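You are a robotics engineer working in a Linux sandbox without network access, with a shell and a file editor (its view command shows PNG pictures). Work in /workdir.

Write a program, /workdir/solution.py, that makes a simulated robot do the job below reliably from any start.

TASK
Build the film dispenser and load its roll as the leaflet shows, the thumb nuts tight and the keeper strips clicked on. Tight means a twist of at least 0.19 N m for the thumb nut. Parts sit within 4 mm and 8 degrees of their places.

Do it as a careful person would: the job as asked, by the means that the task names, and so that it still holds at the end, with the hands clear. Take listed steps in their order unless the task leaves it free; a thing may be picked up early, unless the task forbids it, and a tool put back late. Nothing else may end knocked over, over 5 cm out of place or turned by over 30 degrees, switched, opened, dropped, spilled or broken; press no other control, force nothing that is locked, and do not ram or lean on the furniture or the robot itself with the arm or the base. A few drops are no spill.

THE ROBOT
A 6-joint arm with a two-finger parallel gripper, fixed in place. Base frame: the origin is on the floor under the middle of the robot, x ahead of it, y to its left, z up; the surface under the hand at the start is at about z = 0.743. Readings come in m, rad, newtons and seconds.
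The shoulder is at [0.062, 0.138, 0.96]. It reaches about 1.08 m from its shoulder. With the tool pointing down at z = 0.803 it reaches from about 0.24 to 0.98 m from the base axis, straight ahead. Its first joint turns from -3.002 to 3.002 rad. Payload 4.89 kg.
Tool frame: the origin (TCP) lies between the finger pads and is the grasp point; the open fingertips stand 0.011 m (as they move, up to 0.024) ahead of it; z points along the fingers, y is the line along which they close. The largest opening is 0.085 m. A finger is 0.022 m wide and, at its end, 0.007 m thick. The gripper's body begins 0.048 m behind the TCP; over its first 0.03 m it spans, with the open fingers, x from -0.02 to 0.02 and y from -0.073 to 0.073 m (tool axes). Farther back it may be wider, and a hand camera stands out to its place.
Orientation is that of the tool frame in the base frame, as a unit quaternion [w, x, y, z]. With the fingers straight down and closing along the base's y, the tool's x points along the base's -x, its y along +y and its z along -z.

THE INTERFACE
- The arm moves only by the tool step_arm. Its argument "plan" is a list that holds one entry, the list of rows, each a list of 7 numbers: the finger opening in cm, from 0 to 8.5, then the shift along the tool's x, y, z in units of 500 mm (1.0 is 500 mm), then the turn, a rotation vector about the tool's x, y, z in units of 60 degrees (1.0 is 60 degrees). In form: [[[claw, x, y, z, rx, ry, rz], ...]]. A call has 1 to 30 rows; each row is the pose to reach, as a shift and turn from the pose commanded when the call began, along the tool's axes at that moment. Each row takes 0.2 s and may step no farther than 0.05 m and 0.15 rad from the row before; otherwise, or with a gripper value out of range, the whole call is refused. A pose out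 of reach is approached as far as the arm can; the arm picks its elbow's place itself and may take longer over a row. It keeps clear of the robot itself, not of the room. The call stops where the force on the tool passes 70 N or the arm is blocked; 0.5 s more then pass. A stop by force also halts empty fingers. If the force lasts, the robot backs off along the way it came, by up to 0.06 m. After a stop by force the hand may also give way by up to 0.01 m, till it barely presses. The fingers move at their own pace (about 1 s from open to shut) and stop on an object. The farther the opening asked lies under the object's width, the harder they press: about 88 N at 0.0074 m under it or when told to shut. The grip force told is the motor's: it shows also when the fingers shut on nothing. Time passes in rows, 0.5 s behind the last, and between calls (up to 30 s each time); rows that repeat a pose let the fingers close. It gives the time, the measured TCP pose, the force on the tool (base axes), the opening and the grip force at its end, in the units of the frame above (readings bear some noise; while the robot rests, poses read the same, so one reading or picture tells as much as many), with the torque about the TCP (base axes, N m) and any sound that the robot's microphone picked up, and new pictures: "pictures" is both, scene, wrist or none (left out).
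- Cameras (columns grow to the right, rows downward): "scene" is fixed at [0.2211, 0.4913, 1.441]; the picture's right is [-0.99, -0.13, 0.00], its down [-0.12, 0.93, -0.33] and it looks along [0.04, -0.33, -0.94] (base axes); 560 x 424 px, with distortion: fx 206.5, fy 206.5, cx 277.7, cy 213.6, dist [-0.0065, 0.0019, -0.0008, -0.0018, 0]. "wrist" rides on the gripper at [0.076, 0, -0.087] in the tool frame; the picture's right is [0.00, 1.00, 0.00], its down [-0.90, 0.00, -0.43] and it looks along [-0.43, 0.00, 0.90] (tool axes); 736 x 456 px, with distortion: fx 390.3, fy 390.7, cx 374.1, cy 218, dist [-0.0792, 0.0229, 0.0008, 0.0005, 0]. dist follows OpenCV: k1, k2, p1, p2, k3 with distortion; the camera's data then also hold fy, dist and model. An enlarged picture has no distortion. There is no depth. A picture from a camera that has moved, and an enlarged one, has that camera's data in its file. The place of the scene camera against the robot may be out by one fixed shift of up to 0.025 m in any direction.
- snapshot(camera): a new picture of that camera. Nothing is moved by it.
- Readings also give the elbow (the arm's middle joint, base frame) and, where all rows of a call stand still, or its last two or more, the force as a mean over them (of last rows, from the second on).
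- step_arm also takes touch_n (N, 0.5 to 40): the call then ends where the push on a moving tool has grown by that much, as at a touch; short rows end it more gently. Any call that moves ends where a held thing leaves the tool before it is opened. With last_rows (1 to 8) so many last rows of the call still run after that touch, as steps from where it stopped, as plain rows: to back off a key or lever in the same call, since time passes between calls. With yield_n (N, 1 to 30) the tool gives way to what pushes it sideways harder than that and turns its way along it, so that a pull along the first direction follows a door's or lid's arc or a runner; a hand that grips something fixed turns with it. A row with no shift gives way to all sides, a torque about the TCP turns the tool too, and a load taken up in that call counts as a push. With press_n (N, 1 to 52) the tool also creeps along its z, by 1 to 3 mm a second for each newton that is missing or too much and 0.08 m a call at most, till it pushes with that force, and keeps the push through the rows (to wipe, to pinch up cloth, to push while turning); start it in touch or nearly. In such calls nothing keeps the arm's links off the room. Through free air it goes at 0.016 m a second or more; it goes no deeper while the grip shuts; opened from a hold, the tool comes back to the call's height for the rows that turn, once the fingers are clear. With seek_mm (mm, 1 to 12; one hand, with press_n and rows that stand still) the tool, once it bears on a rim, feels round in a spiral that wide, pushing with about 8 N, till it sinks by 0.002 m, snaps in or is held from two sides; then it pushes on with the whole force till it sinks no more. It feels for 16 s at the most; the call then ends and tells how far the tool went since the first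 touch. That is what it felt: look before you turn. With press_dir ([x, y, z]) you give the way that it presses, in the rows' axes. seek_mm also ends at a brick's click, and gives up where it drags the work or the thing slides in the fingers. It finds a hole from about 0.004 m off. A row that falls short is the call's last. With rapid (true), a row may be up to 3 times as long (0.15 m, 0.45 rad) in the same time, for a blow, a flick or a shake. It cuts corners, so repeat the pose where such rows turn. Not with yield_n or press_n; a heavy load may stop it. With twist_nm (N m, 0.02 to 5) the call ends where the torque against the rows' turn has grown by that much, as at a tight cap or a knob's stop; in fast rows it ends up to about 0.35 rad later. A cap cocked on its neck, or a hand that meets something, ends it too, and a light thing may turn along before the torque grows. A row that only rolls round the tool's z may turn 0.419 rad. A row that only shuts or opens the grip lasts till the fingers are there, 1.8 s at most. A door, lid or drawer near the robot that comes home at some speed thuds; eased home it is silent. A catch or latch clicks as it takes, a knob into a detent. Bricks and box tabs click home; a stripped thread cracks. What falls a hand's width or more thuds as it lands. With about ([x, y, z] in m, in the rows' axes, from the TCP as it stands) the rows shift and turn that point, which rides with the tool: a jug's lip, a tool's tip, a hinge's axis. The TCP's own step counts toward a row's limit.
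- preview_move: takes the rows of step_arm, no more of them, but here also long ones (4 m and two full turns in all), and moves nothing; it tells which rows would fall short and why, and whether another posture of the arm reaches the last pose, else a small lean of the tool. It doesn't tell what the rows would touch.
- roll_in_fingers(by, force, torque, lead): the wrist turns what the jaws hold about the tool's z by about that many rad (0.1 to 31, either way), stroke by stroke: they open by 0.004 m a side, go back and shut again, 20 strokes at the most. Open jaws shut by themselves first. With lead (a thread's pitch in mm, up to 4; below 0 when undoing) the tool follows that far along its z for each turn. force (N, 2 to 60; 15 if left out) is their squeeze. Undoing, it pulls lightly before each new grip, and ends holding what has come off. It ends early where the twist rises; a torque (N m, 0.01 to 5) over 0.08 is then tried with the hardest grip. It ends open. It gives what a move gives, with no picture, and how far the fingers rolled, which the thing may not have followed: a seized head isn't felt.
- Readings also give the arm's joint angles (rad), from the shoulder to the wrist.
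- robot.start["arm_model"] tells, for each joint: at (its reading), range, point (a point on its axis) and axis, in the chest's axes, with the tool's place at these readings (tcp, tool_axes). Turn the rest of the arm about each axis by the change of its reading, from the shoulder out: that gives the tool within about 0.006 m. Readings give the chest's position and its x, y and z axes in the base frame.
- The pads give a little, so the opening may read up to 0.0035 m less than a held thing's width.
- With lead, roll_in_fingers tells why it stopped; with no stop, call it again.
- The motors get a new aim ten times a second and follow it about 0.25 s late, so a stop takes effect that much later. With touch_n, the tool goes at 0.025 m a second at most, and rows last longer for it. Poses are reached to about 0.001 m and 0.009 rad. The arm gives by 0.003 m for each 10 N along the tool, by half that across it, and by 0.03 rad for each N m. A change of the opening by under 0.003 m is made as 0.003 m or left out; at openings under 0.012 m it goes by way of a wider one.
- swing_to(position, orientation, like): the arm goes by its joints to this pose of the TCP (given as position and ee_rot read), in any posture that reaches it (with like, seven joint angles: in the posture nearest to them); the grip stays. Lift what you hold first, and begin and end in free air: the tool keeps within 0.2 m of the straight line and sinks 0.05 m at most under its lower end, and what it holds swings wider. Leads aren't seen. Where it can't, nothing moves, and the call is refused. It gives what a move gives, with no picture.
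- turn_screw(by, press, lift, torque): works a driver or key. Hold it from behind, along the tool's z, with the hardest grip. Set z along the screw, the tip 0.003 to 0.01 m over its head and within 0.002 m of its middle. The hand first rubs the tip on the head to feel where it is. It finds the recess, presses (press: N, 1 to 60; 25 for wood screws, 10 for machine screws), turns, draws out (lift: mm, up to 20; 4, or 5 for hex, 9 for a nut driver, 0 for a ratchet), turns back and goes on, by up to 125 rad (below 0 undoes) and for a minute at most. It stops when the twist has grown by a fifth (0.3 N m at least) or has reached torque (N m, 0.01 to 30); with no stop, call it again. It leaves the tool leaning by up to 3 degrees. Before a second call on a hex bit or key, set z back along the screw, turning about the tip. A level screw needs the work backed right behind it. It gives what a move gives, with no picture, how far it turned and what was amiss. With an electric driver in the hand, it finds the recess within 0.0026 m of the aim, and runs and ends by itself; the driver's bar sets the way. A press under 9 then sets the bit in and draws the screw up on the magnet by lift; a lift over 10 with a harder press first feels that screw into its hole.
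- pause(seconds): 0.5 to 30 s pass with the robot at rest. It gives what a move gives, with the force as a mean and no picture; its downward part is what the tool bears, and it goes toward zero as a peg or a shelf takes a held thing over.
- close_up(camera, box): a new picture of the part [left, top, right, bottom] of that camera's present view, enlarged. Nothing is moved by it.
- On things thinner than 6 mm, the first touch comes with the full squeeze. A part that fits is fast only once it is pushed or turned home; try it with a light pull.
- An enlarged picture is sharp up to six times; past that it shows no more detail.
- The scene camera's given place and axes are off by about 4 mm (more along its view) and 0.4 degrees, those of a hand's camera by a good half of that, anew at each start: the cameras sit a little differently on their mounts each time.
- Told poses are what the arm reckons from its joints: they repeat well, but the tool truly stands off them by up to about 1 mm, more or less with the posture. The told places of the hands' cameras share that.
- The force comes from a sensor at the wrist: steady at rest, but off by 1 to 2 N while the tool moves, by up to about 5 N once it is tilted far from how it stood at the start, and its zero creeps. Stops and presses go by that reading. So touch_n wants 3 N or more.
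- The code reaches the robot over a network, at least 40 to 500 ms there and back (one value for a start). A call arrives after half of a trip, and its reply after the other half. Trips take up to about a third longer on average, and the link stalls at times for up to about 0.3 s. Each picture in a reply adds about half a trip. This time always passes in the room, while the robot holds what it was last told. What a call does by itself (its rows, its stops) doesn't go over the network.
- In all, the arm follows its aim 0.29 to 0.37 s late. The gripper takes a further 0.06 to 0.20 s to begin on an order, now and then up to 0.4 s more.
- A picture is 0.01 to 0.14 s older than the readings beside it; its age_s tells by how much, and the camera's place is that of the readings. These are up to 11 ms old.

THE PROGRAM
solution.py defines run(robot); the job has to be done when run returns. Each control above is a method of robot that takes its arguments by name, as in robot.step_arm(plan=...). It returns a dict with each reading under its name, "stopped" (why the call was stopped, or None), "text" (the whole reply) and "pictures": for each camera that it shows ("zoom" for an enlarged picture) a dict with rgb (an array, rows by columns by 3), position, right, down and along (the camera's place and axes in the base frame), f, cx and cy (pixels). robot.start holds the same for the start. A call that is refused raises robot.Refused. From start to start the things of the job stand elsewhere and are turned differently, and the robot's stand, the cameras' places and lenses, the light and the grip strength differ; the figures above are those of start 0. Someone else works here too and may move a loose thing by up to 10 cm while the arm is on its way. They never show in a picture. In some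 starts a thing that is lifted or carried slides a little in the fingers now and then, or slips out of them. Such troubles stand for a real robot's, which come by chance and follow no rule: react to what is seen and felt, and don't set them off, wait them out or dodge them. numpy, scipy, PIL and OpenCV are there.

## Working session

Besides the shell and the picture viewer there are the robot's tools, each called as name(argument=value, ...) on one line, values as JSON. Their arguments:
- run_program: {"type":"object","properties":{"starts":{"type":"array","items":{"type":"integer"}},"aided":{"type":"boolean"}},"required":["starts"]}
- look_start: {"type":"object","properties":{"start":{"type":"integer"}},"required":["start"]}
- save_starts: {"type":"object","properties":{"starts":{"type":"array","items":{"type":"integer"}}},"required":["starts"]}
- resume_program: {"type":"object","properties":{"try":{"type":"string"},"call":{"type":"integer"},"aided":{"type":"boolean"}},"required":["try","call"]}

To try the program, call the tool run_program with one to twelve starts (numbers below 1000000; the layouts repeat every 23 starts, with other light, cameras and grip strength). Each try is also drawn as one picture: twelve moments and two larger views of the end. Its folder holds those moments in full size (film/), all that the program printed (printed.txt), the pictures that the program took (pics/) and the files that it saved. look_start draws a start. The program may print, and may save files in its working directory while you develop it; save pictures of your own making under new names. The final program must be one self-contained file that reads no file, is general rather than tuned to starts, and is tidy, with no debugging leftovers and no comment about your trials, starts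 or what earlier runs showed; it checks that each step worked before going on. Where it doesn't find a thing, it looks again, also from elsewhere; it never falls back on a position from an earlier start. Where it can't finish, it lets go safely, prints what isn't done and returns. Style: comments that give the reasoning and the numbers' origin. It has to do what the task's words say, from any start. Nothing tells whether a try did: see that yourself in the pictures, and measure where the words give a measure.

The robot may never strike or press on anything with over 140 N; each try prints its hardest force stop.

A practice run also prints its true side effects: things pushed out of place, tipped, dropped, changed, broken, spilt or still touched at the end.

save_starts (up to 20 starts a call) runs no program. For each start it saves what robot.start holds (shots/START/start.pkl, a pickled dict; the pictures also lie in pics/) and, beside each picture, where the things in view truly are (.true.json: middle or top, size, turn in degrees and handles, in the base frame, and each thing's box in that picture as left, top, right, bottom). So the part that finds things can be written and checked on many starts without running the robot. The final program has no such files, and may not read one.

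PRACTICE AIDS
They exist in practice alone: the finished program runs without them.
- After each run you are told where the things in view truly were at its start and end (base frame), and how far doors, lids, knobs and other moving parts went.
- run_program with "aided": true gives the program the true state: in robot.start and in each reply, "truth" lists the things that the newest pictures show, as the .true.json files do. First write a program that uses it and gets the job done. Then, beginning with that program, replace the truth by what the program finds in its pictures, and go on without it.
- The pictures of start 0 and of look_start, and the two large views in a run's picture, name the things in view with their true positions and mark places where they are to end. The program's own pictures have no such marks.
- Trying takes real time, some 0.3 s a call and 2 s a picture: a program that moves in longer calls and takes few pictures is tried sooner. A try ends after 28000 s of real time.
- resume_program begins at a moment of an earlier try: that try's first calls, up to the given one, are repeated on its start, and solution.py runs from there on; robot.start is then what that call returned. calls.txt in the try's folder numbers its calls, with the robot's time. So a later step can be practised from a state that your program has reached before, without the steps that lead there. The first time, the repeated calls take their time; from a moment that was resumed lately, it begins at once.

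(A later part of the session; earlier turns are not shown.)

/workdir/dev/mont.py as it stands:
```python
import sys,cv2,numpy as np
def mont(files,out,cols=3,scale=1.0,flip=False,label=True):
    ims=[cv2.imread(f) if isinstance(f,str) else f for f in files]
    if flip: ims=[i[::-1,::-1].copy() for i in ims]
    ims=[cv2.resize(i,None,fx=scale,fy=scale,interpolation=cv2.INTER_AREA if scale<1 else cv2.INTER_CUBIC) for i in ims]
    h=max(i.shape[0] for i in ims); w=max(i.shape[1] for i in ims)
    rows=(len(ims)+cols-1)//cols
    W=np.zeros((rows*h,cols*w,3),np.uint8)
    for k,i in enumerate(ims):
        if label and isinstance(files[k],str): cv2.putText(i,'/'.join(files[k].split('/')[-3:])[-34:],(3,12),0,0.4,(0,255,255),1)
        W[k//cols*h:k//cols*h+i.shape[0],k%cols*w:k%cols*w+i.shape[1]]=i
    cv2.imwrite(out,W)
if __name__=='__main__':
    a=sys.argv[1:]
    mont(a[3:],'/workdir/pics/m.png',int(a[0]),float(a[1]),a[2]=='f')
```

```bash
cd /workdir; awk '/INJECT keeper/{f=1} f' runs/051_start362/log.txt | grep -v "fit locate_base\|sees" | cut -c1-200 | awk '!/ grip keeper/ || ++c<40' | head -70; ls runs/051_start362/o*.jpg | tail -30 | tr '\n' ' '
```

```text
[585 1234s] INJECT keeper [-86.  37.  72.]
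[585 1234s] PRINT left keeper: the keeper slipped out of the fingers
[588 1237s]  grip keeper [587.5 457.5 758. ] r 0.70 cost 13.9 fits 1 lean 0 roll -0.4 open+18 t 5.7
[593 1251s]   fit fit_closely keeper 0.88/0.89 n 210 [-8.4  0.4  6.7 -6.3  0.2 -0. ] err [ 3.   3.2 -0.3] tilt 90 pic [591, 593]
[599 1264s]   fit pocket_down keeper 0.51/0.56 n 475 [-0.1  0.1  1.1 23.7  1.4 -4.1] err [ 0.5  0.  -0.1] tilt 90 pic [596, 599]
[599 1264s]  grip keeper [579.6 448.  763.8] r 0.69 cost 14.4 fits 0 lean 0 roll -0.4 open+18 t 5.2
[602 1274s]   fit last_look keeper 0.97/0.97 n 124 [ 0.8  0.7  0.   0.   0.  -0.5] err [ 0.6  1.1 -1.2] tilt 90 pic [602]
[604 1278s]    step_arm {'touch_n': 6} [610.4 487.4 822.5] F [0.5 0.2 1.5] Mz 0.02 w 0.0316 0.3 ['stopped in row 1: the force on the tool changed by as much as was asked; the commanded pose now lies o
[605 1279s] PRINT left keeper: the fingers met something
[605 1279s]  grip keeper [579.6 448.  763.8] r 0.69 cost 14.8 fits 0 lean 12 roll -0.4 open+18 t 5.4
[610 1291s]   fit fit_closely keeper 0.94/0.95 n 202 [ -0.3   0.1   0.2 -32.7  -2.9   0.1] err [ 0.3 -0.2 -1. ] tilt 90 pic [608, 610]
[616 1304s]   fit pocket_down keeper 0.50/0.56 n 475 [-0.1  0.3  1.6 22.3  1.2 -3.7] err [ 0.2 -0.1 -0.1] tilt 90 pic [613, 616]
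[616 1304s]  grip keeper [579.5 447.9 763.3] r 0.69 cost 14.8 fits 0 lean 12 roll -0.4 open+18 t 5.3
[619 1314s]   fit last_look keeper 0.93/0.95 n 198 [ 0.2  0.2  0.   0.   0.  -0.5] err [ 0.5  0.2 -1.7] tilt 90 pic [619]
[623 1320s]    step_arm {'touch_n': 6} [563.1 427.3 824. ] F [0.2 0.  1.8] Mz 0.04 w 0.0313 0.1 ['stopped in row 1: the force on the tool changed by as much as was asked; the commanded pose now lies o
[624 1321s] PRINT left keeper: the fingers met something
[624 1321s]  grip keeper [579.5 447.9 763.3] r 0.69 cost 14.9 fits 0 lean 0 roll 2.8 open+18 t 4.8
[629 1333s]   fit fit_closely keeper 0.94/0.96 n 247 [-0.1  0.3  1.4 -8.8 -4.4  0.8] err [ 0.2 -0.1 -0.2] tilt 90 pic [627, 629]
[635 1345s]   fit pocket_down keeper 0.49/0.56 n 475 [ 0.1  0.5  0.9 25.4  0.7 -3.4] err [ 0.2  0.  -0.3] tilt 90 pic [632, 635]
[635 1345s]  grip keeper [579.5 447.6 763.8] r 0.69 cost 15.1 fits 0 lean 0 roll 2.8 open+6 t 4.3
[635 1345s]  grip keeper [595.1 467.2 763.8] r 0.71 cost 14.6 fits 0 lean 0 roll -0.4 open+18 t 4.3
[639 1369s]    step_arm {'touch_n': 4.5} [574.3 452.4 795.5] F [ 0.6  0.3 -0.1] Mz 0.02 w 0.0 63.9 ['stopped in row 9: the force on the tool changed by as much as was asked; the commanded pose now lie
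[639 1369s]  lower short 0.3
[640 1370s]    step_arm {'press_n': 3} [574.3 452.4 795.5] F [-0.4  0.   3.6] Mz 0.0 w 0.0 70.1 []
[642 1374s]  grip keeper [595.1 467.2 763.8] r 0.71 cost 14.6 fits 0 lean 0 roll -0.4 open+18 t 4.9
[647 1386s]   fit fit_closely keeper 0.75/0.75 n 181 [ -2.1  -0.5   0.7 -23.7   2.4  -0.7] err [ 9.2 11.2 -0.5] tilt 90 pic [645, 647]
[653 1399s]   fit pocket_down keeper 0.40/0.41 n 472 [-0.8  0.4  1.3 27.5  0.9 -2.5] err [ 8.6 10.5 -0.3] tilt 90 pic [650, 653]
[653 1399s]  grip keeper [594.5 464.9 763.4] r 0.71 cost 14.9 fits 0 lean 0 roll -0.4 open+11 t 4.9
[656 1409s]   fit last_look keeper 0.74/0.88 n 152 [ 0.   0.5  0.   0.   0.  -0.1] err [ 9.1 11.2 -1.6] tilt 90 pic [656]
[661 1416s]    step_arm {'touch_n': 6} [607.6 482.8 822.9] F [ 0.4 -0.6  0.3] Mz 0.01 w 0.0249 0.2 ['stopped in row 1: the force on the tool changed by as much as was asked; the commanded pose now lie
[662 1417s] PRINT left keeper: the fingers met something
[662 1417s]  grip keeper [594.5 464.9 763.4] r 0.71 cost 15.5 fits 0 lean 0 roll 2.8 open+11 t 4.7
[667 1428s]   fit fit_closely keeper 0.73/0.73 n 201 [ 3.2  0.2  0.9 -5.3 -1.   0.6] err [11.2 13.5 -0.7] tilt 90 pic [665, 667]
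[673 1441s]   fit pocket_down keeper 0.39/0.41 n 478 [-0.4  0.1  1.3 24.5 -0.4 -1.6] err [11.2 13.6 -0.3] tilt 90 pic [670, 673]
[673 1441s]  grip keeper [596.6 467.8 763.4] r 0.71 cost 11.5 fits 1 lean 0 roll 2.8 open+11 t 4.2
[677 1456s]   fit last_look keeper 0.43/0.74 n 193 [-0.7 -0.1  0.   0.   0.   1.6] err [11.2 13.2 -1.6] tilt 90 pic [677]
[680 1460s]    step_arm {'touch_n': 6} [595.4 468.2 822.9] F [0.4 0.1 2.2] Mz 0.05 w 0.0255 0.5 ['stopped in row 1: the force on the tool changed by as much as was asked; the commanded pose now lies o
[681 1462s] PRINT left keeper: the fingers met something
[681 1462s]  grip keeper [596.6 467.8 763.4] r 0.71 cost 11.8 fits 1 lean 0 roll -0.4 open+11 t 5.0
[687 1477s]   fit fit_closely keeper 0.76/0.77 n 198 [-2.7 -0.   1.  -5.8  0.4 -1. ] err [10.  11.7 -0.5] tilt 90 pic [685, 687]
[693 1490s]   fit pocket_down keeper 0.40/0.43 n 484 [ 0.4  0.5  1.  27.  -0.3 -1.7] err [ 9.7 12.1 -0.3] tilt 90 pic [690, 693]
[693 1490s]  grip keeper [594.9 465.5 763.6] r 0.71 cost 15.8 fits 0 lean 0 roll -0.4 open+11 t 5.1
[693 1490s]  grip keeper [579.3 445.9 763.6] r 0.68 cost 14.8 fits 0 lean 0 roll -0.4 open+18 t 5.2
[697 1515s]    step_arm {'touch_n': 4.5} [589.3 469.7 795.5] F [ 1.3  0.4 -0.8] Mz 0.04 w 0.0 58.8 ['stopped in row 7: the force on the tool changed by as much as was asked; the commanded pose now lie
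[697 1515s]  lower short 1.1
[698 1517s]    step_arm {'press_n': 3} [589.4 469.8 795.4] F [ 0.3 -0.1  3.2] Mz 0.03 w 0.0 69.8 []
[700 1520s]  grip keeper [579.3 445.9 763.6] r 0.68 cost 14.8 fits 0 lean 0 roll -0.4 open+18 t 5.4
[705 1533s]   fit fit_closely keeper 0.92/0.94 n 205 [-2.7 -0.8  1.1 -0.7  1.9 -0. ] err [ 0.2  0.4 -0.3] tilt 90 pic [703, 705]
[711 1546s]   fit pocket_down keeper 0.49/0.56 n 472 [-0.2  0.4  1.2 23.1  1.  -2.2] err [-0.   0.3  0. ] tilt 90 pic [708, 711]
[711 1546s]  grip keeper [578.4 443.3 763.8] r 0.68 cost 10.8 fits 1 lean 0 roll -0.4 open+11 t 5.1
[714 1556s]   fit last_look keeper 0.77/0.93 n 189 [-0.3  0.3  0.   0.   0.   2.4] err [-0.   0.2 -1.2] tilt 90 pic [714]
[717 1561s]    step_arm {'touch_n': 6} [577.8 443.3 822.7] F [0.9 0.3 1.3] Mz 0.02 w 0.0252 0.9 ['stopped in row 1: the force on the tool changed by as much as was asked; the commanded pose now lies o
[718 1562s] PRINT left keeper: the fingers met something
[718 1562s]  grip keeper [578.4 443.3 763.8] r 0.68 cost 11.3 fits 1 lean 0 roll 2.8 open+11 t 4.7
[723 1573s]   fit fit_closely keeper 0.92/0.94 n 208 [-0.1  0.3  0.9 -4.9 -0.  -0.2] err [ 0.1  0.3 -0.2] tilt 90 pic [721, 723]
[729 1586s]   fit pocket_down keeper 0.50/0.55 n 481 [-0.2  0.2  0.9 25.5  1.1 -3. ] err [-0.   0.3 -0.2] tilt 90 pic [726, 729]
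[729 1586s]  grip keeper [578.3 443.3 763.9] r 0.68 cost 11.4 fits 1 lean 0 roll 2.8 open+11 t 4.8
[733 1601s]   fit last_look keeper 0.57/0.88 n 193 [-0.2 -0.3  0.   0.   0.  -7.4] err [ 0.4 -0.  -1.1] tilt 90 pic [733]
[738 1609s]    step_arm {'touch_n': 6} [579.5 444.1 822.3] F [-1.1 -0.6  1.7] Mz 0.01 w 0.0252 0.0 ['stopped in row 1: the force on the tool changed by as much as was asked; the commanded pose now lie
[739 1610s] PRINT left keeper: the fingers met something
[739 1610s]  grip keeper [578.3 443.3 763.9] r 0.68 cost 12.5 fits 1 lean 0 roll -0.4 open+11 t 5.0
[745 1625s]   fit fit_closely keeper 0.92/0.95 n 209 [-0.1 -0.   0.6 -1.3 -2.4 -0.4] err [ 0.3  0.2 -0.5] tilt 90 pic [743, 745]
[751 1638s]   fit pocket_down keeper 0.50/0.56 n 487 [-0.2  0.3  1.1 24.6  0.5 -2.8] err [ 0.1  0.2 -0.3] tilt 90 pic [748, 751]
[751 1638s]  grip keeper [578.5 443.2 763.6] r 0.68 cost 12.5 fits 1 lean 0 roll -0.4 open+11 t 5.9
[751 1638s]  grip keeper [594.1 462.7 763.6] r 0.71 cost 10.8 fits 1 lean 0 roll -0.4 open+11 t 5.2
[755 1664s]    step_arm {'touch_n': 4.5} [571.8 448.  795.4] F [ 0.7  0.1 -0.7] Mz 0.03 w 0.0 69.7 ['stopped in row 6: the force on the tool changed by as much as was asked; the commanded pose now lie
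[755 1664s]  lower short 1.0
[756 1665s]    step_arm {'press_n': 3} [571.8 448.  795.4] F [ 0.  -0.6  3.4] Mz 0.01 w 0.0 69.7 []
[758 1669s]  grip keeper [594.1 462.7 763.6] r 0.71 cost 10.8 fits 1 lean 0 roll -0.4 open+11 t 4.8
[763 1681s]   fit fit_closely keeper 0.71/0.71 n 149 [-1.1 -1.6  0.9  4.1 -0.8 -0.1] err [ 9.6 11.9 -0.5] tilt 90 pic [761, 763]
runs/051_start362/o0653.jpg runs/051_start362/o0656.jpg runs/051_start362/o0665.jpg runs/051_start362/o0667.jpg runs/051_start362/o0670.jpg runs/051_start362/o0673.jpg runs/051_start362/o0677.jpg runs/051_start362/o0685.jpg runs/051_start362/o0687.jpg runs/051_start362/o0690.jpg runs/051_start362/o0693.jpg runs/051_start362/o0703.jpg runs/051_start362/o0705.jpg runs/051_start362/o0708.jpg runs/051_start362/o0711.jpg runs/051_start362/o0714.jpg runs/051_start362/o0721.jpg runs/051_start362/o0723.jpg runs/051_start362/o0726.jpg runs/051_start362/o0729.jpg runs/051_start362/o0733.jpg runs/051_start362/o0743.jpg runs/051_start362/o0745.jpg runs/051_start362/o0748.jpg runs/051_start362/o0751.jpg runs/051_start362/o0761.jpg runs/051_start362/o0763.jpg runs/051_start362/o0766.jpg runs/051_start362/o0769.jpg runs/051_start362/o0772.jpg 
```

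```bash
cd /workdir; sed -n 1,140p src/30_parts.py
```

```text
# --------------------------------------------------------------------------
# The kit. Its parts keep their proportions, so the figures below, measured in
# close-ups, are millimetres for a base 300 mm long; the program measures the
# base and scales them. Each part's origin is in the middle of its underside,
# z up, but a rod (roller, bar, roll) has it in its centre. Long parts lie along x.
# --------------------------------------------------------------------------

# The plate stands on feet; y points to the rear, where the cheeks go.
BASE = SimpleNamespace(half_length=149.85, half_width=103.9, underside=4.1, top=9.8, stud_x=126.6,
                       stud_row=36.7, stud_radius=2.85, stud_top=30.0, socket_y=-68.45,
                       socket_radius=13.95, socket_bore=8.8, socket_top=21.7)
# The wall stands on the foot's edge at -y. Each slot has a place along x and a floor.
CHEEK = SimpleNamespace(half_length=61.7, half_width=29.93, foot=4.2, wall=7.42, top=42.8, hole_x=31.75,
                        hole_y=14.05, hole_radius=3.43, roller_slot=19.65, roller_floor=20.2,
                        bar_slot=49.6, bar_floor=25.8, half_slot=4.3, chamfer=2.2)
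NUT = SimpleNamespace(radius=11.8, top=16.7, collar_radius=7.5, collar=5.4, bore=3.2)
ROLLER = SimpleNamespace(radius=11.1, half_body=81.1, chamfer=1.1, pin_radius=3.8, half_length=90.6)
BAR = SimpleNamespace(radius=6.05, half_body=81.1, chamfer=1.3, pin_radius=3.8, half_length=90.6)
# The film roll's "pins" are the ends of its card core.
ROLL = SimpleNamespace(radius=21.0, half_body=73.7, chamfer=0.5, pin_radius=17.85, half_length=75.95)
# A keeper has a pocket underneath that takes the top of a cheek's wall.
KEEPER = SimpleNamespace(half_length=65.05, half_width=6.55, top=11.9, pocket=3.7)
POST = SimpleNamespace(radius=8.4, shoulder=29.6, pin_radius=4.75, top=35.5)
DISH = SimpleNamespace(radius=35.55, inner=32.75, top=22.1, floor=5.4, hole=5.2)
RODS = {"roller": ROLLER, "bar": BAR, "roll": ROLL}

ROUND = ("nut", "post", "dish")
GREY_KINDS = ("nut", "bar", "keeper", "roll")


def stud_places():
    """The studs' feet on the base: rear left, rear right, front left, front right."""
    return [np.array([side * BASE.stud_x, BASE.stud_row + row * CHEEK.hole_x, BASE.top])
            for row in (1, -1) for side in (-1, 1)]


def base_shape():
    shape, x, y = Shape(), BASE.half_length, BASE.half_width
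    shape.box((-x, -y, BASE.underside), (x, y, BASE.top))
    shape.frame(-x, x, -y, y, BASE.top)
    shape.frame(-x, x, -y, y, BASE.underside)
    for foot in stud_places():
        shape.tube(foot, 2, BASE.stud_radius, BASE.stud_top - BASE.top - 1)
        shape.ring((*foot[:2], BASE.stud_top), 2, BASE.stud_radius - 1)
    shape.tube((0, BASE.socket_y, BASE.top), 2, BASE.socket_radius, BASE.socket_top - BASE.top, BASE.socket_bore)
    shape.ring((0, BASE.socket_y, BASE.socket_top), 2, BASE.socket_radius)
    return shape


def cheek_shape():
    shape, c = Shape(), CHEEK
    x, y, face = c.half_length, c.half_width, c.wall - c.half_width
    shape.box((-x, -y, 0), (x, y, c.foot))
    shape.frame(-x, x, face, y, c.foot)
    shape.frame(-x, x, -y, y, 0)
    slots = [(-c.bar_slot, c.bar_floor), (-c.roller_slot, c.roller_floor),
             (c.roller_slot, c.roller_floor), (c.bar_slot, c.bar_floor)]
    outline, left = [(-x, c.foot)], -x
    for middle, floor in [*slots, (x + c.half_slot, c.foot)]:
        right = middle - c.half_slot
        shape.box((left, -y, 0), (right, face, c.top - c.chamfer))
        shape.box((left + c.chamfer, -y, 0), (right - c.chamfer, face, c.top))
        outline += [(left, c.top - c.chamfer), (left + c.chamfer, c.top), (right - c.chamfer, c.top),
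                    (right, c.top - c.chamfer), (right, floor)]
        left = middle + c.half_slot
        if left < x:
            shape.box((right - 1, -y, 0), (left + 1, face, floor))
            outline.append((left, floor))
    for side in (-y, face):
        shape.line(*[(along, side, up) for along, up in outline])
    for side in (-1, 1):
        shape.ring((side * c.hole_x, c.hole_y, c.foot), 2, c.hole_radius)
    return shape


def nut_shape():
    shape = Shape()
    shape.tube((0, 0, NUT.collar), 2, NUT.radius, NUT.top - NUT.collar, NUT.bore)
    shape.tube((0, 0, 0), 2, NUT.collar_radius, NUT.collar, NUT.bore)
    for height, radius in ((NUT.top, NUT.radius), (NUT.top, NUT.bore), (NUT.collar, NUT.radius),
                           (0, NUT.collar_radius), (0, NUT.bore)):
        shape.ring((0, 0, height), 2, radius)
    return shape


def rod_shape(rod, ends_only=False):
    shape, straight = Shape(), rod.half_body - rod.chamfer
    shape.tube((-straight, 0, 0), 0, rod.radius, 2 * straight)
    if ends_only:
        shape.flanks = [(np.array([x, 0, 0]), 0, rod.radius, 8) for x in (-straight, straight - 8)]
    for side in (-1, 1):
        shape.tube((min(side * rod.half_body, side * rod.half_length), 0, 0), 0, rod.pin_radius,
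                   rod.half_length - rod.half_body)
        shape.ring((side * rod.half_body, 0, 0), 0, rod.radius - rod.chamfer)
        shape.ring((side * rod.half_length, 0, 0), 0, rod.pin_radius - 0.5)
    return shape


def keeper_shape():
    shape, x, y = Shape(), KEEPER.half_length, KEEPER.half_width
    shape.box((-x, -y, 0), (x, y, KEEPER.top))
    for height in (0, KEEPER.top):
        shape.frame(-x, x, -y, y, height)
    for corner in ((x, y), (x, -y), (-x, y), (-x, -y)):
        shape.line((*corner, 0), (*corner, KEEPER.top))
    return shape


def post_shape():
    shape = Shape()
    shape.tube((0, 0, 0), 2, POST.radius, POST.shoulder)
    shape.tube((0, 0, POST.shoulder), 2, POST.pin_radius, POST.top - POST.shoulder - 1.5)
    for height, radius in ((0, POST.radius), (POST.shoulder, POST.radius), (POST.top, POST.pin_radius - 1.2)):
        shape.ring((0, 0, height), 2, radius)
    return shape


def dish_shape():
    shape = Shape()
    shape.tube((0, 0, 0), 2, DISH.radius, DISH.top, DISH.inner)
    shape.tubes.append((np.zeros(3), 2, DISH.radius, DISH.floor, DISH.hole))
    for height, radius in ((0, DISH.radius), (DISH.top, DISH.radius), (DISH.top, DISH.inner),
                           (DISH.floor, DISH.inner), (DISH.floor, DISH.hole), (0, DISH.hole)):
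        shape.ring((0, 0, height), 2, radius)
    return shape


def kit_shapes():
    return {"base": base_shape(), "cheek": cheek_shape(), "nut": nut_shape(), "keeper": keeper_shape(),
            "post": post_shape(), "dish": dish_shape(), **{kind: rod_shape(rod) for kind, rod in RODS.items()}}


SHAPES = kit_shapes()
ROD_ENDS = {kind: rod_shape(rod, ends_only=True) for kind, rod in RODS.items()}

# The ways a part can come to lie, the right way up first. A cheek may rest on the edges of its
# foot and its wall, a nut on those of its collar and its knurl. A keeper's lies all look alike from above.
TENT = np.pi + np.arctan2(CHEEK.top - CHEEK.foot, 2 * CHEEK.half_width - CHEEK.wall)
ASKEW = np.arctan2(NUT.collar, NUT.radius - NUT.collar_radius)
LIES = {kind: [turn(x=tilt) for tilt in (0, *tilts)] for kind, tilts in {
```

```bash
cd /workdir; R=runs/051_start362; python3 dev/mont.py 2 1 f $R/o0703.jpg $R/o0705.jpg $R/o0708.jpg $R/o0711.jpg
```

```text
(no output)
```

View /workdir/pics/m.png

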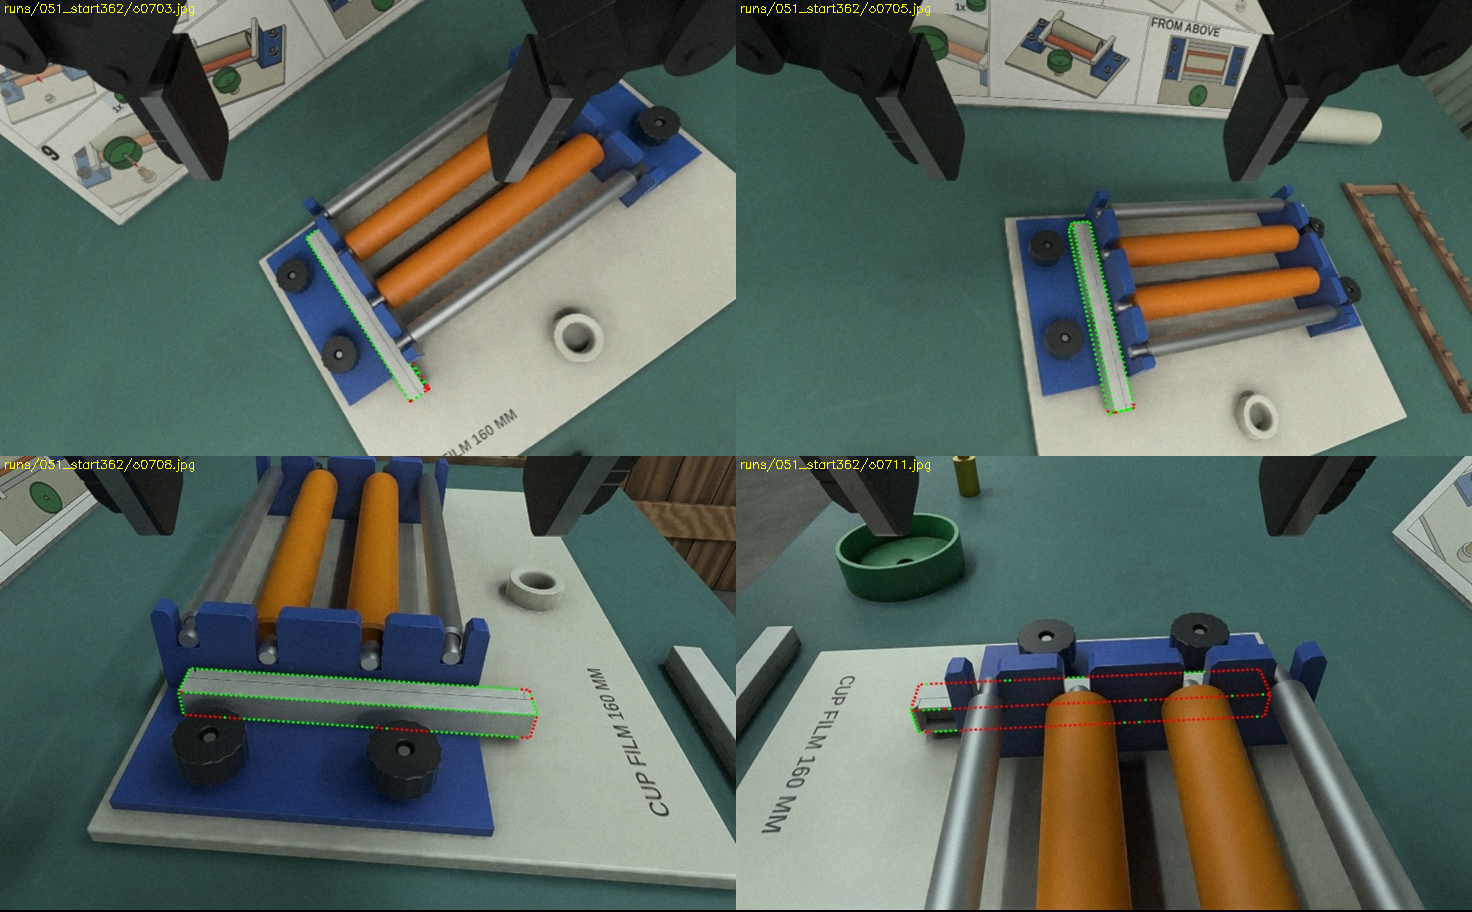

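```bash
cd /workdir; awk '/INJECT roll /{f=1} f' runs/051_start364/log.txt | grep -v "fit locate_base\|sees" | cut -c1-180 | head -16; echo; awk '/INJECT bar/{f++} f>1' runs/051_start367/log.txt | grep -v "fit locate_base\|sees" | cut -c1-180 | head -30
```

```text
[761 1567s] INJECT roll [ 0. 37. 94.]
[761 1567s] PRINT film roll: the roll slipped out of the fingers
[764 1572s]  grip roll [699.4 349.5 779.6] r 0.73 cost 11.3 fits 1 lean 14 roll 1.3 open+18 t 50.6
[769 1608s]   fit fit_closely roll 0.62/0.76 n 262 [ -0.7  -0.1  -2.    0.  -20.9  -2.2] err [  2.9   4.1 -24.4] tilt 8 pic [767, 767]
[769 1608s]   ends roll 0.51/0.71 182 0.1 err [  3.    4.  -24.4] tilt 8
[769 1608s]   fit fit_closely roll 0.62/0.76 n 262 [ 0.  -0.1 -0.1  0.   0.   0. ] err [  3.1   4.  -24.6] tilt 8 pic [767, 767]
[769 1608s]   fit fit_closely roll 0.37/0.61 n 310 [ 1.6 -7.  -0.1  0.   0.  25.4] err [  7.5   9.7 -33.2] tilt 8 pic [767, 767]
[769 1608s]  grip roll [700.1 349.  777.4] r 0.73 cost 11.1 fits 1 lean 14 roll -1.9 open+18 t 50.3
[772 1644s]   fit last_look roll 0.24/0.32 n 428 [ 0.7  0.3  0.   0.   0.  -4.4] err [  2.4   4.4 -24.6] tilt 8 pic [772, 772]
[772 1644s] PRINT film roll: the roll has been moved
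[775 1650s]  grip roll [699. 349. 780.] r 0.73 cost 11.9 fits 1 lean 14 roll 1.3 open+18 t 55.4
[780 1686s]   fit fit_closely roll 0.62/0.75 n 264 [ -0.5  -0.5  -2.1   0.  -17.5  -0.5] err [  2.7   3.8 -24.1] tilt 8 pic [778, 778]
[780 1686s]   ends roll 0.51/0.70 184 0.0 err [  2.7   3.8 -24.1] tilt 8
[780 1686s]   fit fit_closely roll 0.62/0.75 n 264 [ 0.  -0.  -0.   0.  -0.2  0.2] err [  2.8   3.8 -24.1] tilt 8 pic [778, 778]
[780 1686s]   fit fit_closely roll 0.26/0.60 n 342 [ 1.7 -7.9 -0.1  0.   0.   8.8] err [  7.8  10.1 -33.2] tilt 8 pic [778, 778]
[780 1686s]  grip roll [699.8 348.8 777.9] r 0.73 cost 11.1 fits 1 lean 14 roll 1.3 open+18 t 49.8

[758 2080s] INJECT bar [ 3. 37. 79.]
[758 2080s] PRINT front bar: the bar slipped out of the fingers
[763 2090s]  grip bar [669.8 302.4 759.1] r 0.68 cost 11.9 fits 0 lean 28 roll 0.6 open+6 t 49.0
[768 2129s]   fit fit_closely bar 0.37/0.45 n 254 [ -0.2  -0.8  14.5   0.  -40.6  -3.5] err [ 21.9 -10.2 -16. ] tilt 158 pic [766, 766]
[768 2129s]   ends bar 0.36/0.49 132 9.1 err [-0.6  0.7 -0.4] tilt 158
[768 2129s]   fit fit_closely bar 0.52/0.70 n 488 [-0.2 -0.1  0.2  0.  -4.  -1.9] err [-0.5  0.7 -0.2] tilt 158 pic [766, 766]
[768 2129s]   fit fit_closely bar 0.35/0.41 n 252 [-0.   4.2  0.   0.   0.   3.4] err [ -2.   -3.3 -37.5] tilt 158 pic [766, 766]
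[768 2129s]  grip bar [648.5 319.7 791.8] r 0.67 cost 0.2 fits 1 lean 0 roll 0.7 open+18 t 0.2
[771 2136s]   fit last_look bar 0.67/0.84 n 442 [0.6 0.4 0.  0.  0.  0.7] err [-1.1  0.5 -0.2] tilt 158 pic [771, 771]
[773 2140s]    step_arm {'touch_n': 6} [626.9 328.4 813.1] F [-0.5  0.4  0. ] Mz -0.01 w 0.0313 0.1 []
[776 2146s]    step_arm {} [626.6 328.3 835.1] F [-0.8  0.6 -1.5] Mz -0.01 w 0.004 0.1 ['stopped in row 2: the held thing left the tool; the commanded pose is now the measured one'
[776 2146s] PRINT front bar: the bar slipped out of the fingers
[817 2232s]  grip bar [584.4 292.8 754.5] r 0.60 cost 9.8 fits 1 lean 0 roll 0.7 open+18 t 36.9
[822 2272s]   fit fit_closely bar 0.29/0.48 n 426 [ -1.4  -3.3  -0.9   0.  -57.7 -53.7] err [-1.8  8.2 -1.4] tilt 29 pic [820, 820]
[822 2272s]   ends bar 0.21/0.29 138 0.2 err [0.2 1.3 8.7] tilt 29
[822 2272s]   fit fit_closely bar 0.37/0.52 n 456 [ 0.2  0.   0.   0.   0.4 -1.2] err [0.  1.3 8.7] tilt 29 pic [820, 820]
[822 2272s]   fit fit_closely bar 0.33/0.50 n 448 [  0.    0.1   0.8   0.    0.  -11.7] err [-0.1  1.3  0.3] tilt 29 pic [820, 820]
[822 2272s] PRINT front bar: the bar is not where it seemed to be
[862 2358s]  grip bar [582.8 295.8 759.4] r 0.60 cost 0.5 fits 1 lean 0 roll 0.9 open+18 t 0.3
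[867 2367s]   fit fit_closely bar 0.34/0.52 n 446 [  1.1   4.4  -2.1   0.   36.  -21.2] err [-8.4  5.7  2.3] tilt 29 pic [865, 865]
[867 2367s]   ends bar 0.18/0.37 142 0.2 err [-8.6  5.8  2.3] tilt 29
[867 2367s]   fit fit_closely bar 0.35/0.52 n 446 [ 0.   0.1 -0.3  0.   4.2  0.8] err [-8.7  5.7  2. ] tilt 29 pic [865, 865]
[867 2367s]   fit fit_closely bar 0.33/0.49 n 444 [ 0.3 -0.5  0.5  0.   0.   6.1] err [-8.6  6.3 -0.1] tilt 29 pic [865, 865]
[867 2367s] PRINT front bar: the bar is not where it seemed to be
[909 2460s]  grip bar [664.1 333.9 754.5] r 0.69 cost 15.1 fits 1 lean 0 roll -1.9 open+18 t 92.5
[914 2498s]   fit fit_closely bar 0.81/0.85 n 118 [ 2.9 -8.6 -0.3  0.  15.4 16.6] err [-36.3 -18.9 -25.8] tilt 23 pic [912, 912]
[914 2498s]   ends bar 0.25/0.36 72 11.3 err [ 4.8  8.1 -6.1] tilt 29
[914 2498s]   fit fit_closely bar 0.36/0.52 n 192 [ -0.3  -0.4  -1.1   0.  -11.9   6.5] err [ 5.3  8.3 -7.2] tilt 29 pic [912, 912]
[914 2498s]   fit fit_closely bar 0.43/0.46 n 306 [-0.4  5.4  0.7  0.   0.   1.6] err [2.8 3.5 0.1] tilt 29 pic [912, 912]
[914 2498s] PRINT front bar: the bar is not where it seemed to be
```

```bash
cd /workdir; sed -n 140,217p src/30_parts.py; grep -n "^def \|^class " src/45_finding.py
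```

```text
LIES = {kind: [turn(x=tilt) for tilt in (0, *tilts)] for kind, tilts in {
    "cheek": (np.pi / 2, TENT), "nut": (ASKEW, np.pi / 2, np.pi), "post": (np.pi / 2,), "dish": (np.pi / 2, np.pi),
    **dict.fromkeys(("keeper", *RODS), ())}.items()}


def lying(kind, lie, scale):
    """The part lying that way on the plane z = 0, its middle over the origin."""
    body = Body(kind, lie, scale)
    return body.at(shift(*-body.middle[:2], -body.bounds[0][2]) @ lie)


def upright(part):
    return part.kind in RODS or part.pose[2, 2] > 0.9


class Step(collections.namedtuple("Step", "name kind place angle")):
    """A part's place on the base, in the kit's millimetres, and its turn there."""

    def seat(self, base):
        return Body(self.kind, base.pose @ shift(*np.array(self.place) * base.scale) @ turn(z=self.angle), base.scale)

    def holds(self, base, part):
        """Whether the part is seated, well within the task's 4 mm and 8 degrees. A nut may still be up on its stud."""
        error = inverse(self.seat(base).pose) @ part.pose
        axes = (0,) if self.kind in RODS else (2,) if self.kind in ROUND else (0, 2)
        return (length(error[:2, 3]) < 3 * MM and -3 * MM < error[2, 3] < (10 if self.kind == "nut" else 3) * MM
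                and upright(part) and all(abs(error[k, k]) > np.cos(5 * DEG) for k in axes))


def leaflet_steps():
    """The leaflet's steps in their order."""
    sides, rows = (("left", -1), ("right", 1)), (("rear", 1), ("front", -1))
    top, row = BASE.top, BASE.stud_row
    cheek_x = BASE.stud_x - CHEEK.hole_y
    wall_x = cheek_x - CHEEK.half_width + CHEEK.wall / 2
    roller_z, bar_z = top + CHEEK.roller_floor + ROLLER.pin_radius, top + CHEEK.bar_floor + BAR.pin_radius
    roll_z = roller_z + np.sqrt((ROLL.radius + ROLLER.radius) ** 2 - CHEEK.roller_slot ** 2)
    return [
        *(Step(f"{side} cheek", "cheek", (x * cheek_x, row, top), -x * np.pi / 2) for side, x in sides),
        *(Step(f"{end} {side} nut", "nut", (x * BASE.stud_x, row + y * CHEEK.hole_x, top + CHEEK.foot), 0)
          for side, x in sides for end, y in rows),
        *(Step(f"{end} roller", "roller", (0, row + y * CHEEK.roller_slot, roller_z), 0) for end, y in rows),
        *(Step(f"{end} bar", "bar", (0, row + y * CHEEK.bar_slot, bar_z), 0) for end, y in rows),
        *(Step(f"{side} keeper", "keeper", (x * wall_x, row, top + CHEEK.top - KEEPER.pocket), np.pi / 2)
          for side, x in sides),
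        Step("film roll", "roll", (0, row, roll_z), 0),
        Step("post", "post", (0, BASE.socket_y, top), 0),
        Step("dish", "dish", (0, BASE.socket_y, top + POST.shoulder), 0)]


STEPS = leaflet_steps()


def fingertip(opening):
    """How far the fingertips stand ahead of the TCP.

    The fingers swing on 57.5 mm links, from 11 mm ahead when open to 24 mm when shut."""
    return np.sqrt(0.0575 ** 2 - (opening / 2 - 0.0055) ** 2) - 0.033


@functools.lru_cache(maxsize=None)
def hand_shape(opening_mm, fingers_only=False):
    """The hand in the tool frame, in millimetres: pads, fingers, links, body and both cameras."""
    shape, pad, tip = Shape(), opening_mm / 2, fingertip(opening_mm * MM) / MM
    for side in (-1, 1):
        shape.box((-11, side * pad, tip - 38), (11, side * (pad + 7.5), tip))
        shape.box((-8, side * pad, tip - 38), (8, side * (pad + 11), tip - 4))
        shape.box((-8, side * pad, tip - 38), (8, side * (pad + 14), tip - 9))
        shape.box((-14, side * (pad + 1), tip - 55), (14, side * (pad + 22), tip - 34))
        shape.box((-20, side * (pad + 1), -75), (20, side * (pad + 33), tip - 41))
    if not fingers_only:
        shape.box((-20, -62, -110), (20, 62, -48))
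        shape.tube((0, 0, -300), 2, 45, 235)
        shape.box((0, -20, -125), (102, 20, -80))
        shape.box((-90, -22, -135), (0, 22, -80))
    return shape


5:class TopView:
47:def ramp(value, low, high):
52:def spot_base(picture, centre, scales):
65:def fit_either_way(base, pictures, spread):
71:def calibrate(base, mount_error, fits, touched=None):
98:class Colours:
142:def spot_table(pictures, colours, centre):
153:def spot_leaflet(pictures, colours, base, outward):
189:def loose_maps(picture, colours, world):
220:def fit_lying(kind, lie, place, scale, pictures, others=(), loosely=False):
240:def merit(fit):
247:def with_maps(pictures, maps, kind):
259:def fit_ends(rod, pictures, others=()):
270:def fit_closely(guess, pictures, maps, world):
296:def pocket_down(keeper, pictures):
316:def footprints(view, likeness, body, least, most):
324:def places_aloft(body, centre, pictures, maps, world):
334:def cover(picture, maps, part):
340:def spot_wood(picture, maps, centre, radius, world):
349:def spot_parts(picture, maps, centre, radius, world):
376:def same_place(body, other):
```

```bash
cd /workdir; sed -n 186,383p src/45_finding.py; python3 dev/mont.py 2 1 f runs/051_start364/o0767.jpg runs/051_start364/o0769.jpg runs/051_start367/o0865.jpg runs/051_start367/o0867.jpg
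```

```text
    return Body("leaflet", foot @ turn(x=-28 * DEG), MM, shape)


def loose_maps(picture, colours, world):
    """The colour maps without the things that are known to stand fixed.

    On the plate, grey parts don't show by their tint. There, whatever has edges that the base and
    its fitted parts don't account for is taken for one."""
    maps, fitted, base = colours.maps(picture), world.on_base(), world.base
    plate, covered = picture.silhouette([base], 2), picture.silhouette(fitted, 2)
    pixel = base.distance(picture.eye) / picture.focal[0]
    known = np.zeros_like(plate)
    for skin in skins_of(base.shape)[1:]:
        cv2.fillConvexPoly(known, cv2.convexHull(picture.project(base.to_world(skin)).round().astype(np.int32)), 1)
    known = cv2.dilate(known | covered | picture.hand_mask, disc(2 * MM / pixel))
    plain = cv2.erode(plate, disc(2 + 4 * MM / pixel)) > known
    across, down, grain = picture.slopes(1)
    edges = (np.hypot(across.mean(2), down.mean(2)) > 0.008 + 1.5 * grain) & plain
    tabletop = np.zeros_like(plate)
    bare = cv2.findNonZero(cv2.morphologyEx(maps["table"], cv2.MORPH_OPEN, disc(7)) | plate)
    if bare is not None:
        tabletop = cv2.dilate(cv2.fillConvexPoly(tabletop, cv2.convexHull(bare), 1), disc(2))
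    tabletop &= 1 - picture.silhouette([world.leaflet], 2)
    for kind in LIES:
        alike = GREY_KINDS if kind in GREY_KINDS else (kind,)
        if kind in GREY_KINDS:
            wide = np.ptp(lying(kind, turn(), base.scale).skin[:, 1])
            stray = cv2.morphologyEx(edges.astype(np.uint8), cv2.MORPH_CLOSE, disc(0.6 * wide / pixel))
            maps[kind] = maps[kind] * np.where(plate > picture.silhouette(fitted), stray, 1)
        maps[kind] = (maps[kind] * (tabletop > picture.silhouette([part for part in fitted if part.kind in alike], 3))
                      ).astype(np.float32)
    return maps


def fit_lying(kind, lie, place, scale, pictures, others=(), loosely=False):
    """The best fit of a part that lies that way at about this level pose, either way round.

    loosely lets it lean as well, as on an edge or another part."""
    body = lying(kind, lie, scale)
    long, wide, _ = body.bounds[1] - body.bounds[0]
    if kind in ROUND:
        turns, spin = (1, 0) if abs(lie[2, 2]) > 0.9 else (8, 0.25)
    else:
        turns, spin = 1 if kind in RODS else 2, 0.25 * wide / long + 0.03
    spread = np.array([3 * MM + 0.1 * wide, 3 * MM + 0.1 * wide, MM, 0, 0, spin])
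    if kind in RODS:
        # A rod may lie on the table, on its rest 10 mm higher, or with one end on each.
        place, spread = raised(place, 5 * MM), spread + (0.2 * wide, 0, 3 * MM, 0, 0.03, 0)
    if loosely:
        spread += (0, 0, 4 * MM, 0.15 * (kind not in RODS), 0.12, 0)
    return max((Fit(body.moved(place @ turn(z=angle)), pictures, spread, others, place)
                for angle in np.arange(turns) * 2 * np.pi / turns), key=merit)


def merit(fit):
    """Ranks fits of a part in different lies, by the edges found less those missed.

    The count matters because one lie may have all the edges of another and some more."""
    return np.sqrt(fit.count) * (fit.support - 0.5) * (1.1 if upright(fit.body) else 1)


def with_maps(pictures, maps, kind):
    """What to fit a loose part to.

    A shiny rod's flank may be as dark as the table, while its gloss and its shadow have strong edges.
    So its colour map is used too: as a fourth colour, and by itself."""
    if kind not in RODS:
        return pictures
    layers = [100 * 4 ** m[kind] for m in maps]
    return [view for picture, layer in zip(pictures, layers)
            for view in (picture.showing(picture.rgb, layer), picture.showing(layer, layer))]


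def fit_ends(rod, pictures, others=()):
    """A rod's flanks fit wherever it lies along them, so its ends are sought apart, up to 30 mm either way.

    A shoulder can pass for the end of a pin, so another place than the expected one has to fit clearly better."""
    fits = {k: Fit(Body(rod.kind, rod.pose @ shift(x=4 * k * MM), rod.scale, ROD_ENDS[rod.kind]),
                   pictures, (1.5 * MM, 0, 0, 0, 0, 0), others) for k in range(-7, 8)}
    scores = {k: np.sqrt(fit.count) * (fit.support + fit.presence - 0.5) * (0.75 if k else 1)
              for k, fit in fits.items()}
    return fits[max(scores, key=scores.get)]


def fit_closely(guess, pictures, maps, world):
    """A part's pose from two close views. It is taken to lie flat unless another pose fits clearly better."""
    def worth(fit):
        sunk = fit.body.bounds[0][2] < world.table - 4 * MM
        return fit.support + min(cover(*view, fit.body) for view in zip(pictures, maps)) - sunk

    kind, scale, others = guess.kind, guess.scale, world.fixed()
    views = with_maps(pictures, maps, kind)
    spin = 0.03 * (kind not in ROUND or abs(guess.pose[2, 2]) < 0.9)
    free = Fit(guess, views, (4 * MM, 3 * MM, 5 * MM, 0.06 * (kind not in RODS), 0.06, spin), others, guess.level_frame)
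    if free.presence < 0.7 or worth(free) < 1.25:
        fits = [fit_lying(kind, lie, place, scale, views, others, True) for lie in LIES[kind]
                for place in places_aloft(lying(kind, lie, scale), guess.middle, pictures, maps, world)]
        free = max([free, *fits], key=worth)
    if kind in RODS:
        free = Fit(guess.at(fit_ends(free.body, views, others).body.pose), views, (MM, MM, MM, 0, 0.01, 0.01), others)
    place = raised(free.body.level_frame, world.floor(free.body.middle) - free.body.middle[2])
    if kind in RODS:
        flat = Fit(lying(kind, turn(), scale).moved(place), views, (1.5 * MM, 3 * MM, 0.5 * MM, 0, 0, spin), others)
        # Whatever a rod might rest on would lift it by more than this.
        margin = 0.04 if free.body.bounds[1][2] > flat.body.bounds[1][2] + 5.5 * MM else 0.25
    else:
        flat, margin = max((fit_lying(kind, lie, place, scale, views, others) for lie in LIES[kind]), key=merit), 0.1
    return free if worth(free) > worth(flat) + margin else flat


def pocket_down(keeper, pictures):
    """The keeper, turned about its length so that its pocket is on the face where the pictures show one.

    The pocket's end walls make that face's brightness vary lengthwise by over 5 %, against under
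    3 % on a plain face. If no face shows this, the pocket is underneath."""
    def turned(body, quarters):
        return body.at(turned_about(body.pose, body.middle, turn(*body.pose[:3, 0] * quarters * np.pi / 2)))

    def unevenness(quarters):
        body = turned(seen, quarters)
        picture = min(pictures, key=lambda picture: unit(picture.eye - body.place) @ body.pose[:3, 2])
        patch = np.dstack(np.meshgrid(np.arange(56, 63.6, 0.25), np.arange(-3.5, 3.6, 0.25), 0))
        ends = [sample(picture.rgb, picture.project(body.to_world(side * patch))) for side in (-1, 1)]
        return min(np.median(np.log(cv2.medianBlur(end, 5).mean(2) + 10).std(1)) for end in ends)

    seen = Fit(keeper, pictures, (MM, MM, MM, 0.05, 0.005, 0.01), frame=keeper.level_frame).body
    *open_to_view, under = sorted(range(4), key=lambda quarters: turned(keeper, quarters).pose[2, 2])
    return turned(keeper, max((0.04, under), *((unevenness(quarters), quarters) for quarters in open_to_view))[1])


def footprints(view, likeness, body, least, most):
    """(score, level pose under it) of the patches in a top view that are as large as this lying body."""
    long, wide, tall = body.bounds[1] - body.bounds[0]
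    turns = 1 if abs(long / wide - 1) < 0.1 else max(18, int(3 * long / wide))
    patches = view.patches(likeness, (long, wide), turns, least, most)
    return [(score, raised(place, -tall / 2)) for score, place in patches]


def places_aloft(body, centre, pictures, maps, world):
    """The two likeliest places of a part at unknown height: where its patches in both pictures agree."""
    found = []
    for height in world.table + body.middle[2] + np.arange(0, 0.07, 0.008):
        views = [TopView(picture, (*centre[:2], height), body.bounds[1][0] + 0.05, 2 * MM) for picture in pictures]
        likeness = np.mean([view.of(m[body.kind]) for view, m in zip(views, maps)], 0) ** 2
        found += footprints(views[0], likeness, body, 0.2, 1)
    return [place for _, place in sorted(found, key=lambda entry: -entry[0])[:2]]


def cover(picture, maps, part):
    """How much of the part's place in the picture has its colour."""
    inside = picture.silhouette([part]) > picture.hand_mask
    return maps[part.kind][inside].sum() / max(inside.sum(), 1)


def spot_wood(picture, maps, centre, radius, world):
    """Points of the rods' wooden rest, which is 13 mm high, round centre."""
    view = TopView(picture, (*centre[:2], world.table + 10 * world.base.scale), radius, 3 * MM)
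    wood = maps["wood"] * (1 - picture.silhouette([*world.loose, *world.fixed()], 3))
    points = view.points[cv2.morphologyEx(view.of(wood), cv2.MORPH_OPEN, np.ones((2, 2))) > 0.5]
    points = points[np.array([world.inside_edge(point) > 0 for point in points], bool)]
    return np.vstack([points + height * world.base.scale * UP for height in (3, -1, -5)])


def spot_parts(picture, maps, centre, radius, world):
    """(quality, part) for the loose parts round centre, a point on the table, that the picture shows whole.

    A patch of the right colour and size gives a guess. If the part's edges don't bear it out, it
    remains as a poor one, for a closer look."""
    scale = world.base.scale
    for kind, count in world.missing().items():
        model = lying(kind, turn(), scale)
        long, wide, tall = model.bounds[1] - model.bounds[0]
        view = TopView(picture, centre + tall / 2 * UP, radius, max(2 * MM, wide / 14))
        for score, place in footprints(view, view.of(maps[kind]), model, 0.35, count + 2):
            ends = apply(place, [(side * (long / 2 + 6 * MM), 0, tall / 2) for side in (-1, 0, 1)])
            if not picture.shows(ends).all() or (length(ends - view.centre) > radius).any():
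                continue
            floor = world.floor(place[:3, 3])
            place[:3, 3] = picture.on_level(picture.project(ends[1]), floor + tall / 2) - tall / 2 * UP
            best = (SURE * score, model.moved(place))
            for lie in LIES[kind]:
                fit = fit_lying(kind, lie, place, scale, with_maps([picture], [maps], kind))
                if fit.presence > 0.65 and fit.share_seen > 0.8 and cover(picture, maps, fit.body) > 0.55:
                    sureness = fit.presence if kind in RODS else fit.support * (1 if upright(fit.body) else 0.7)
                    best = max(best, (score * sureness, fit.body), key=lambda entry: entry[0])
                    if fit.support > 0.75:
                        break
            yield best


def same_place(body, other):
    """Whether two sightings cover much the same piece of the table."""
    if length(body.middle - other.middle) > 0.12:
        return False
    other = other.at(raised(other.pose, body.middle[2] - other.middle[2]))
    return max((a.distance(b.skin) < 4 * MM).mean() for a, b in ((body, other), (other, body))) > 0.4
```

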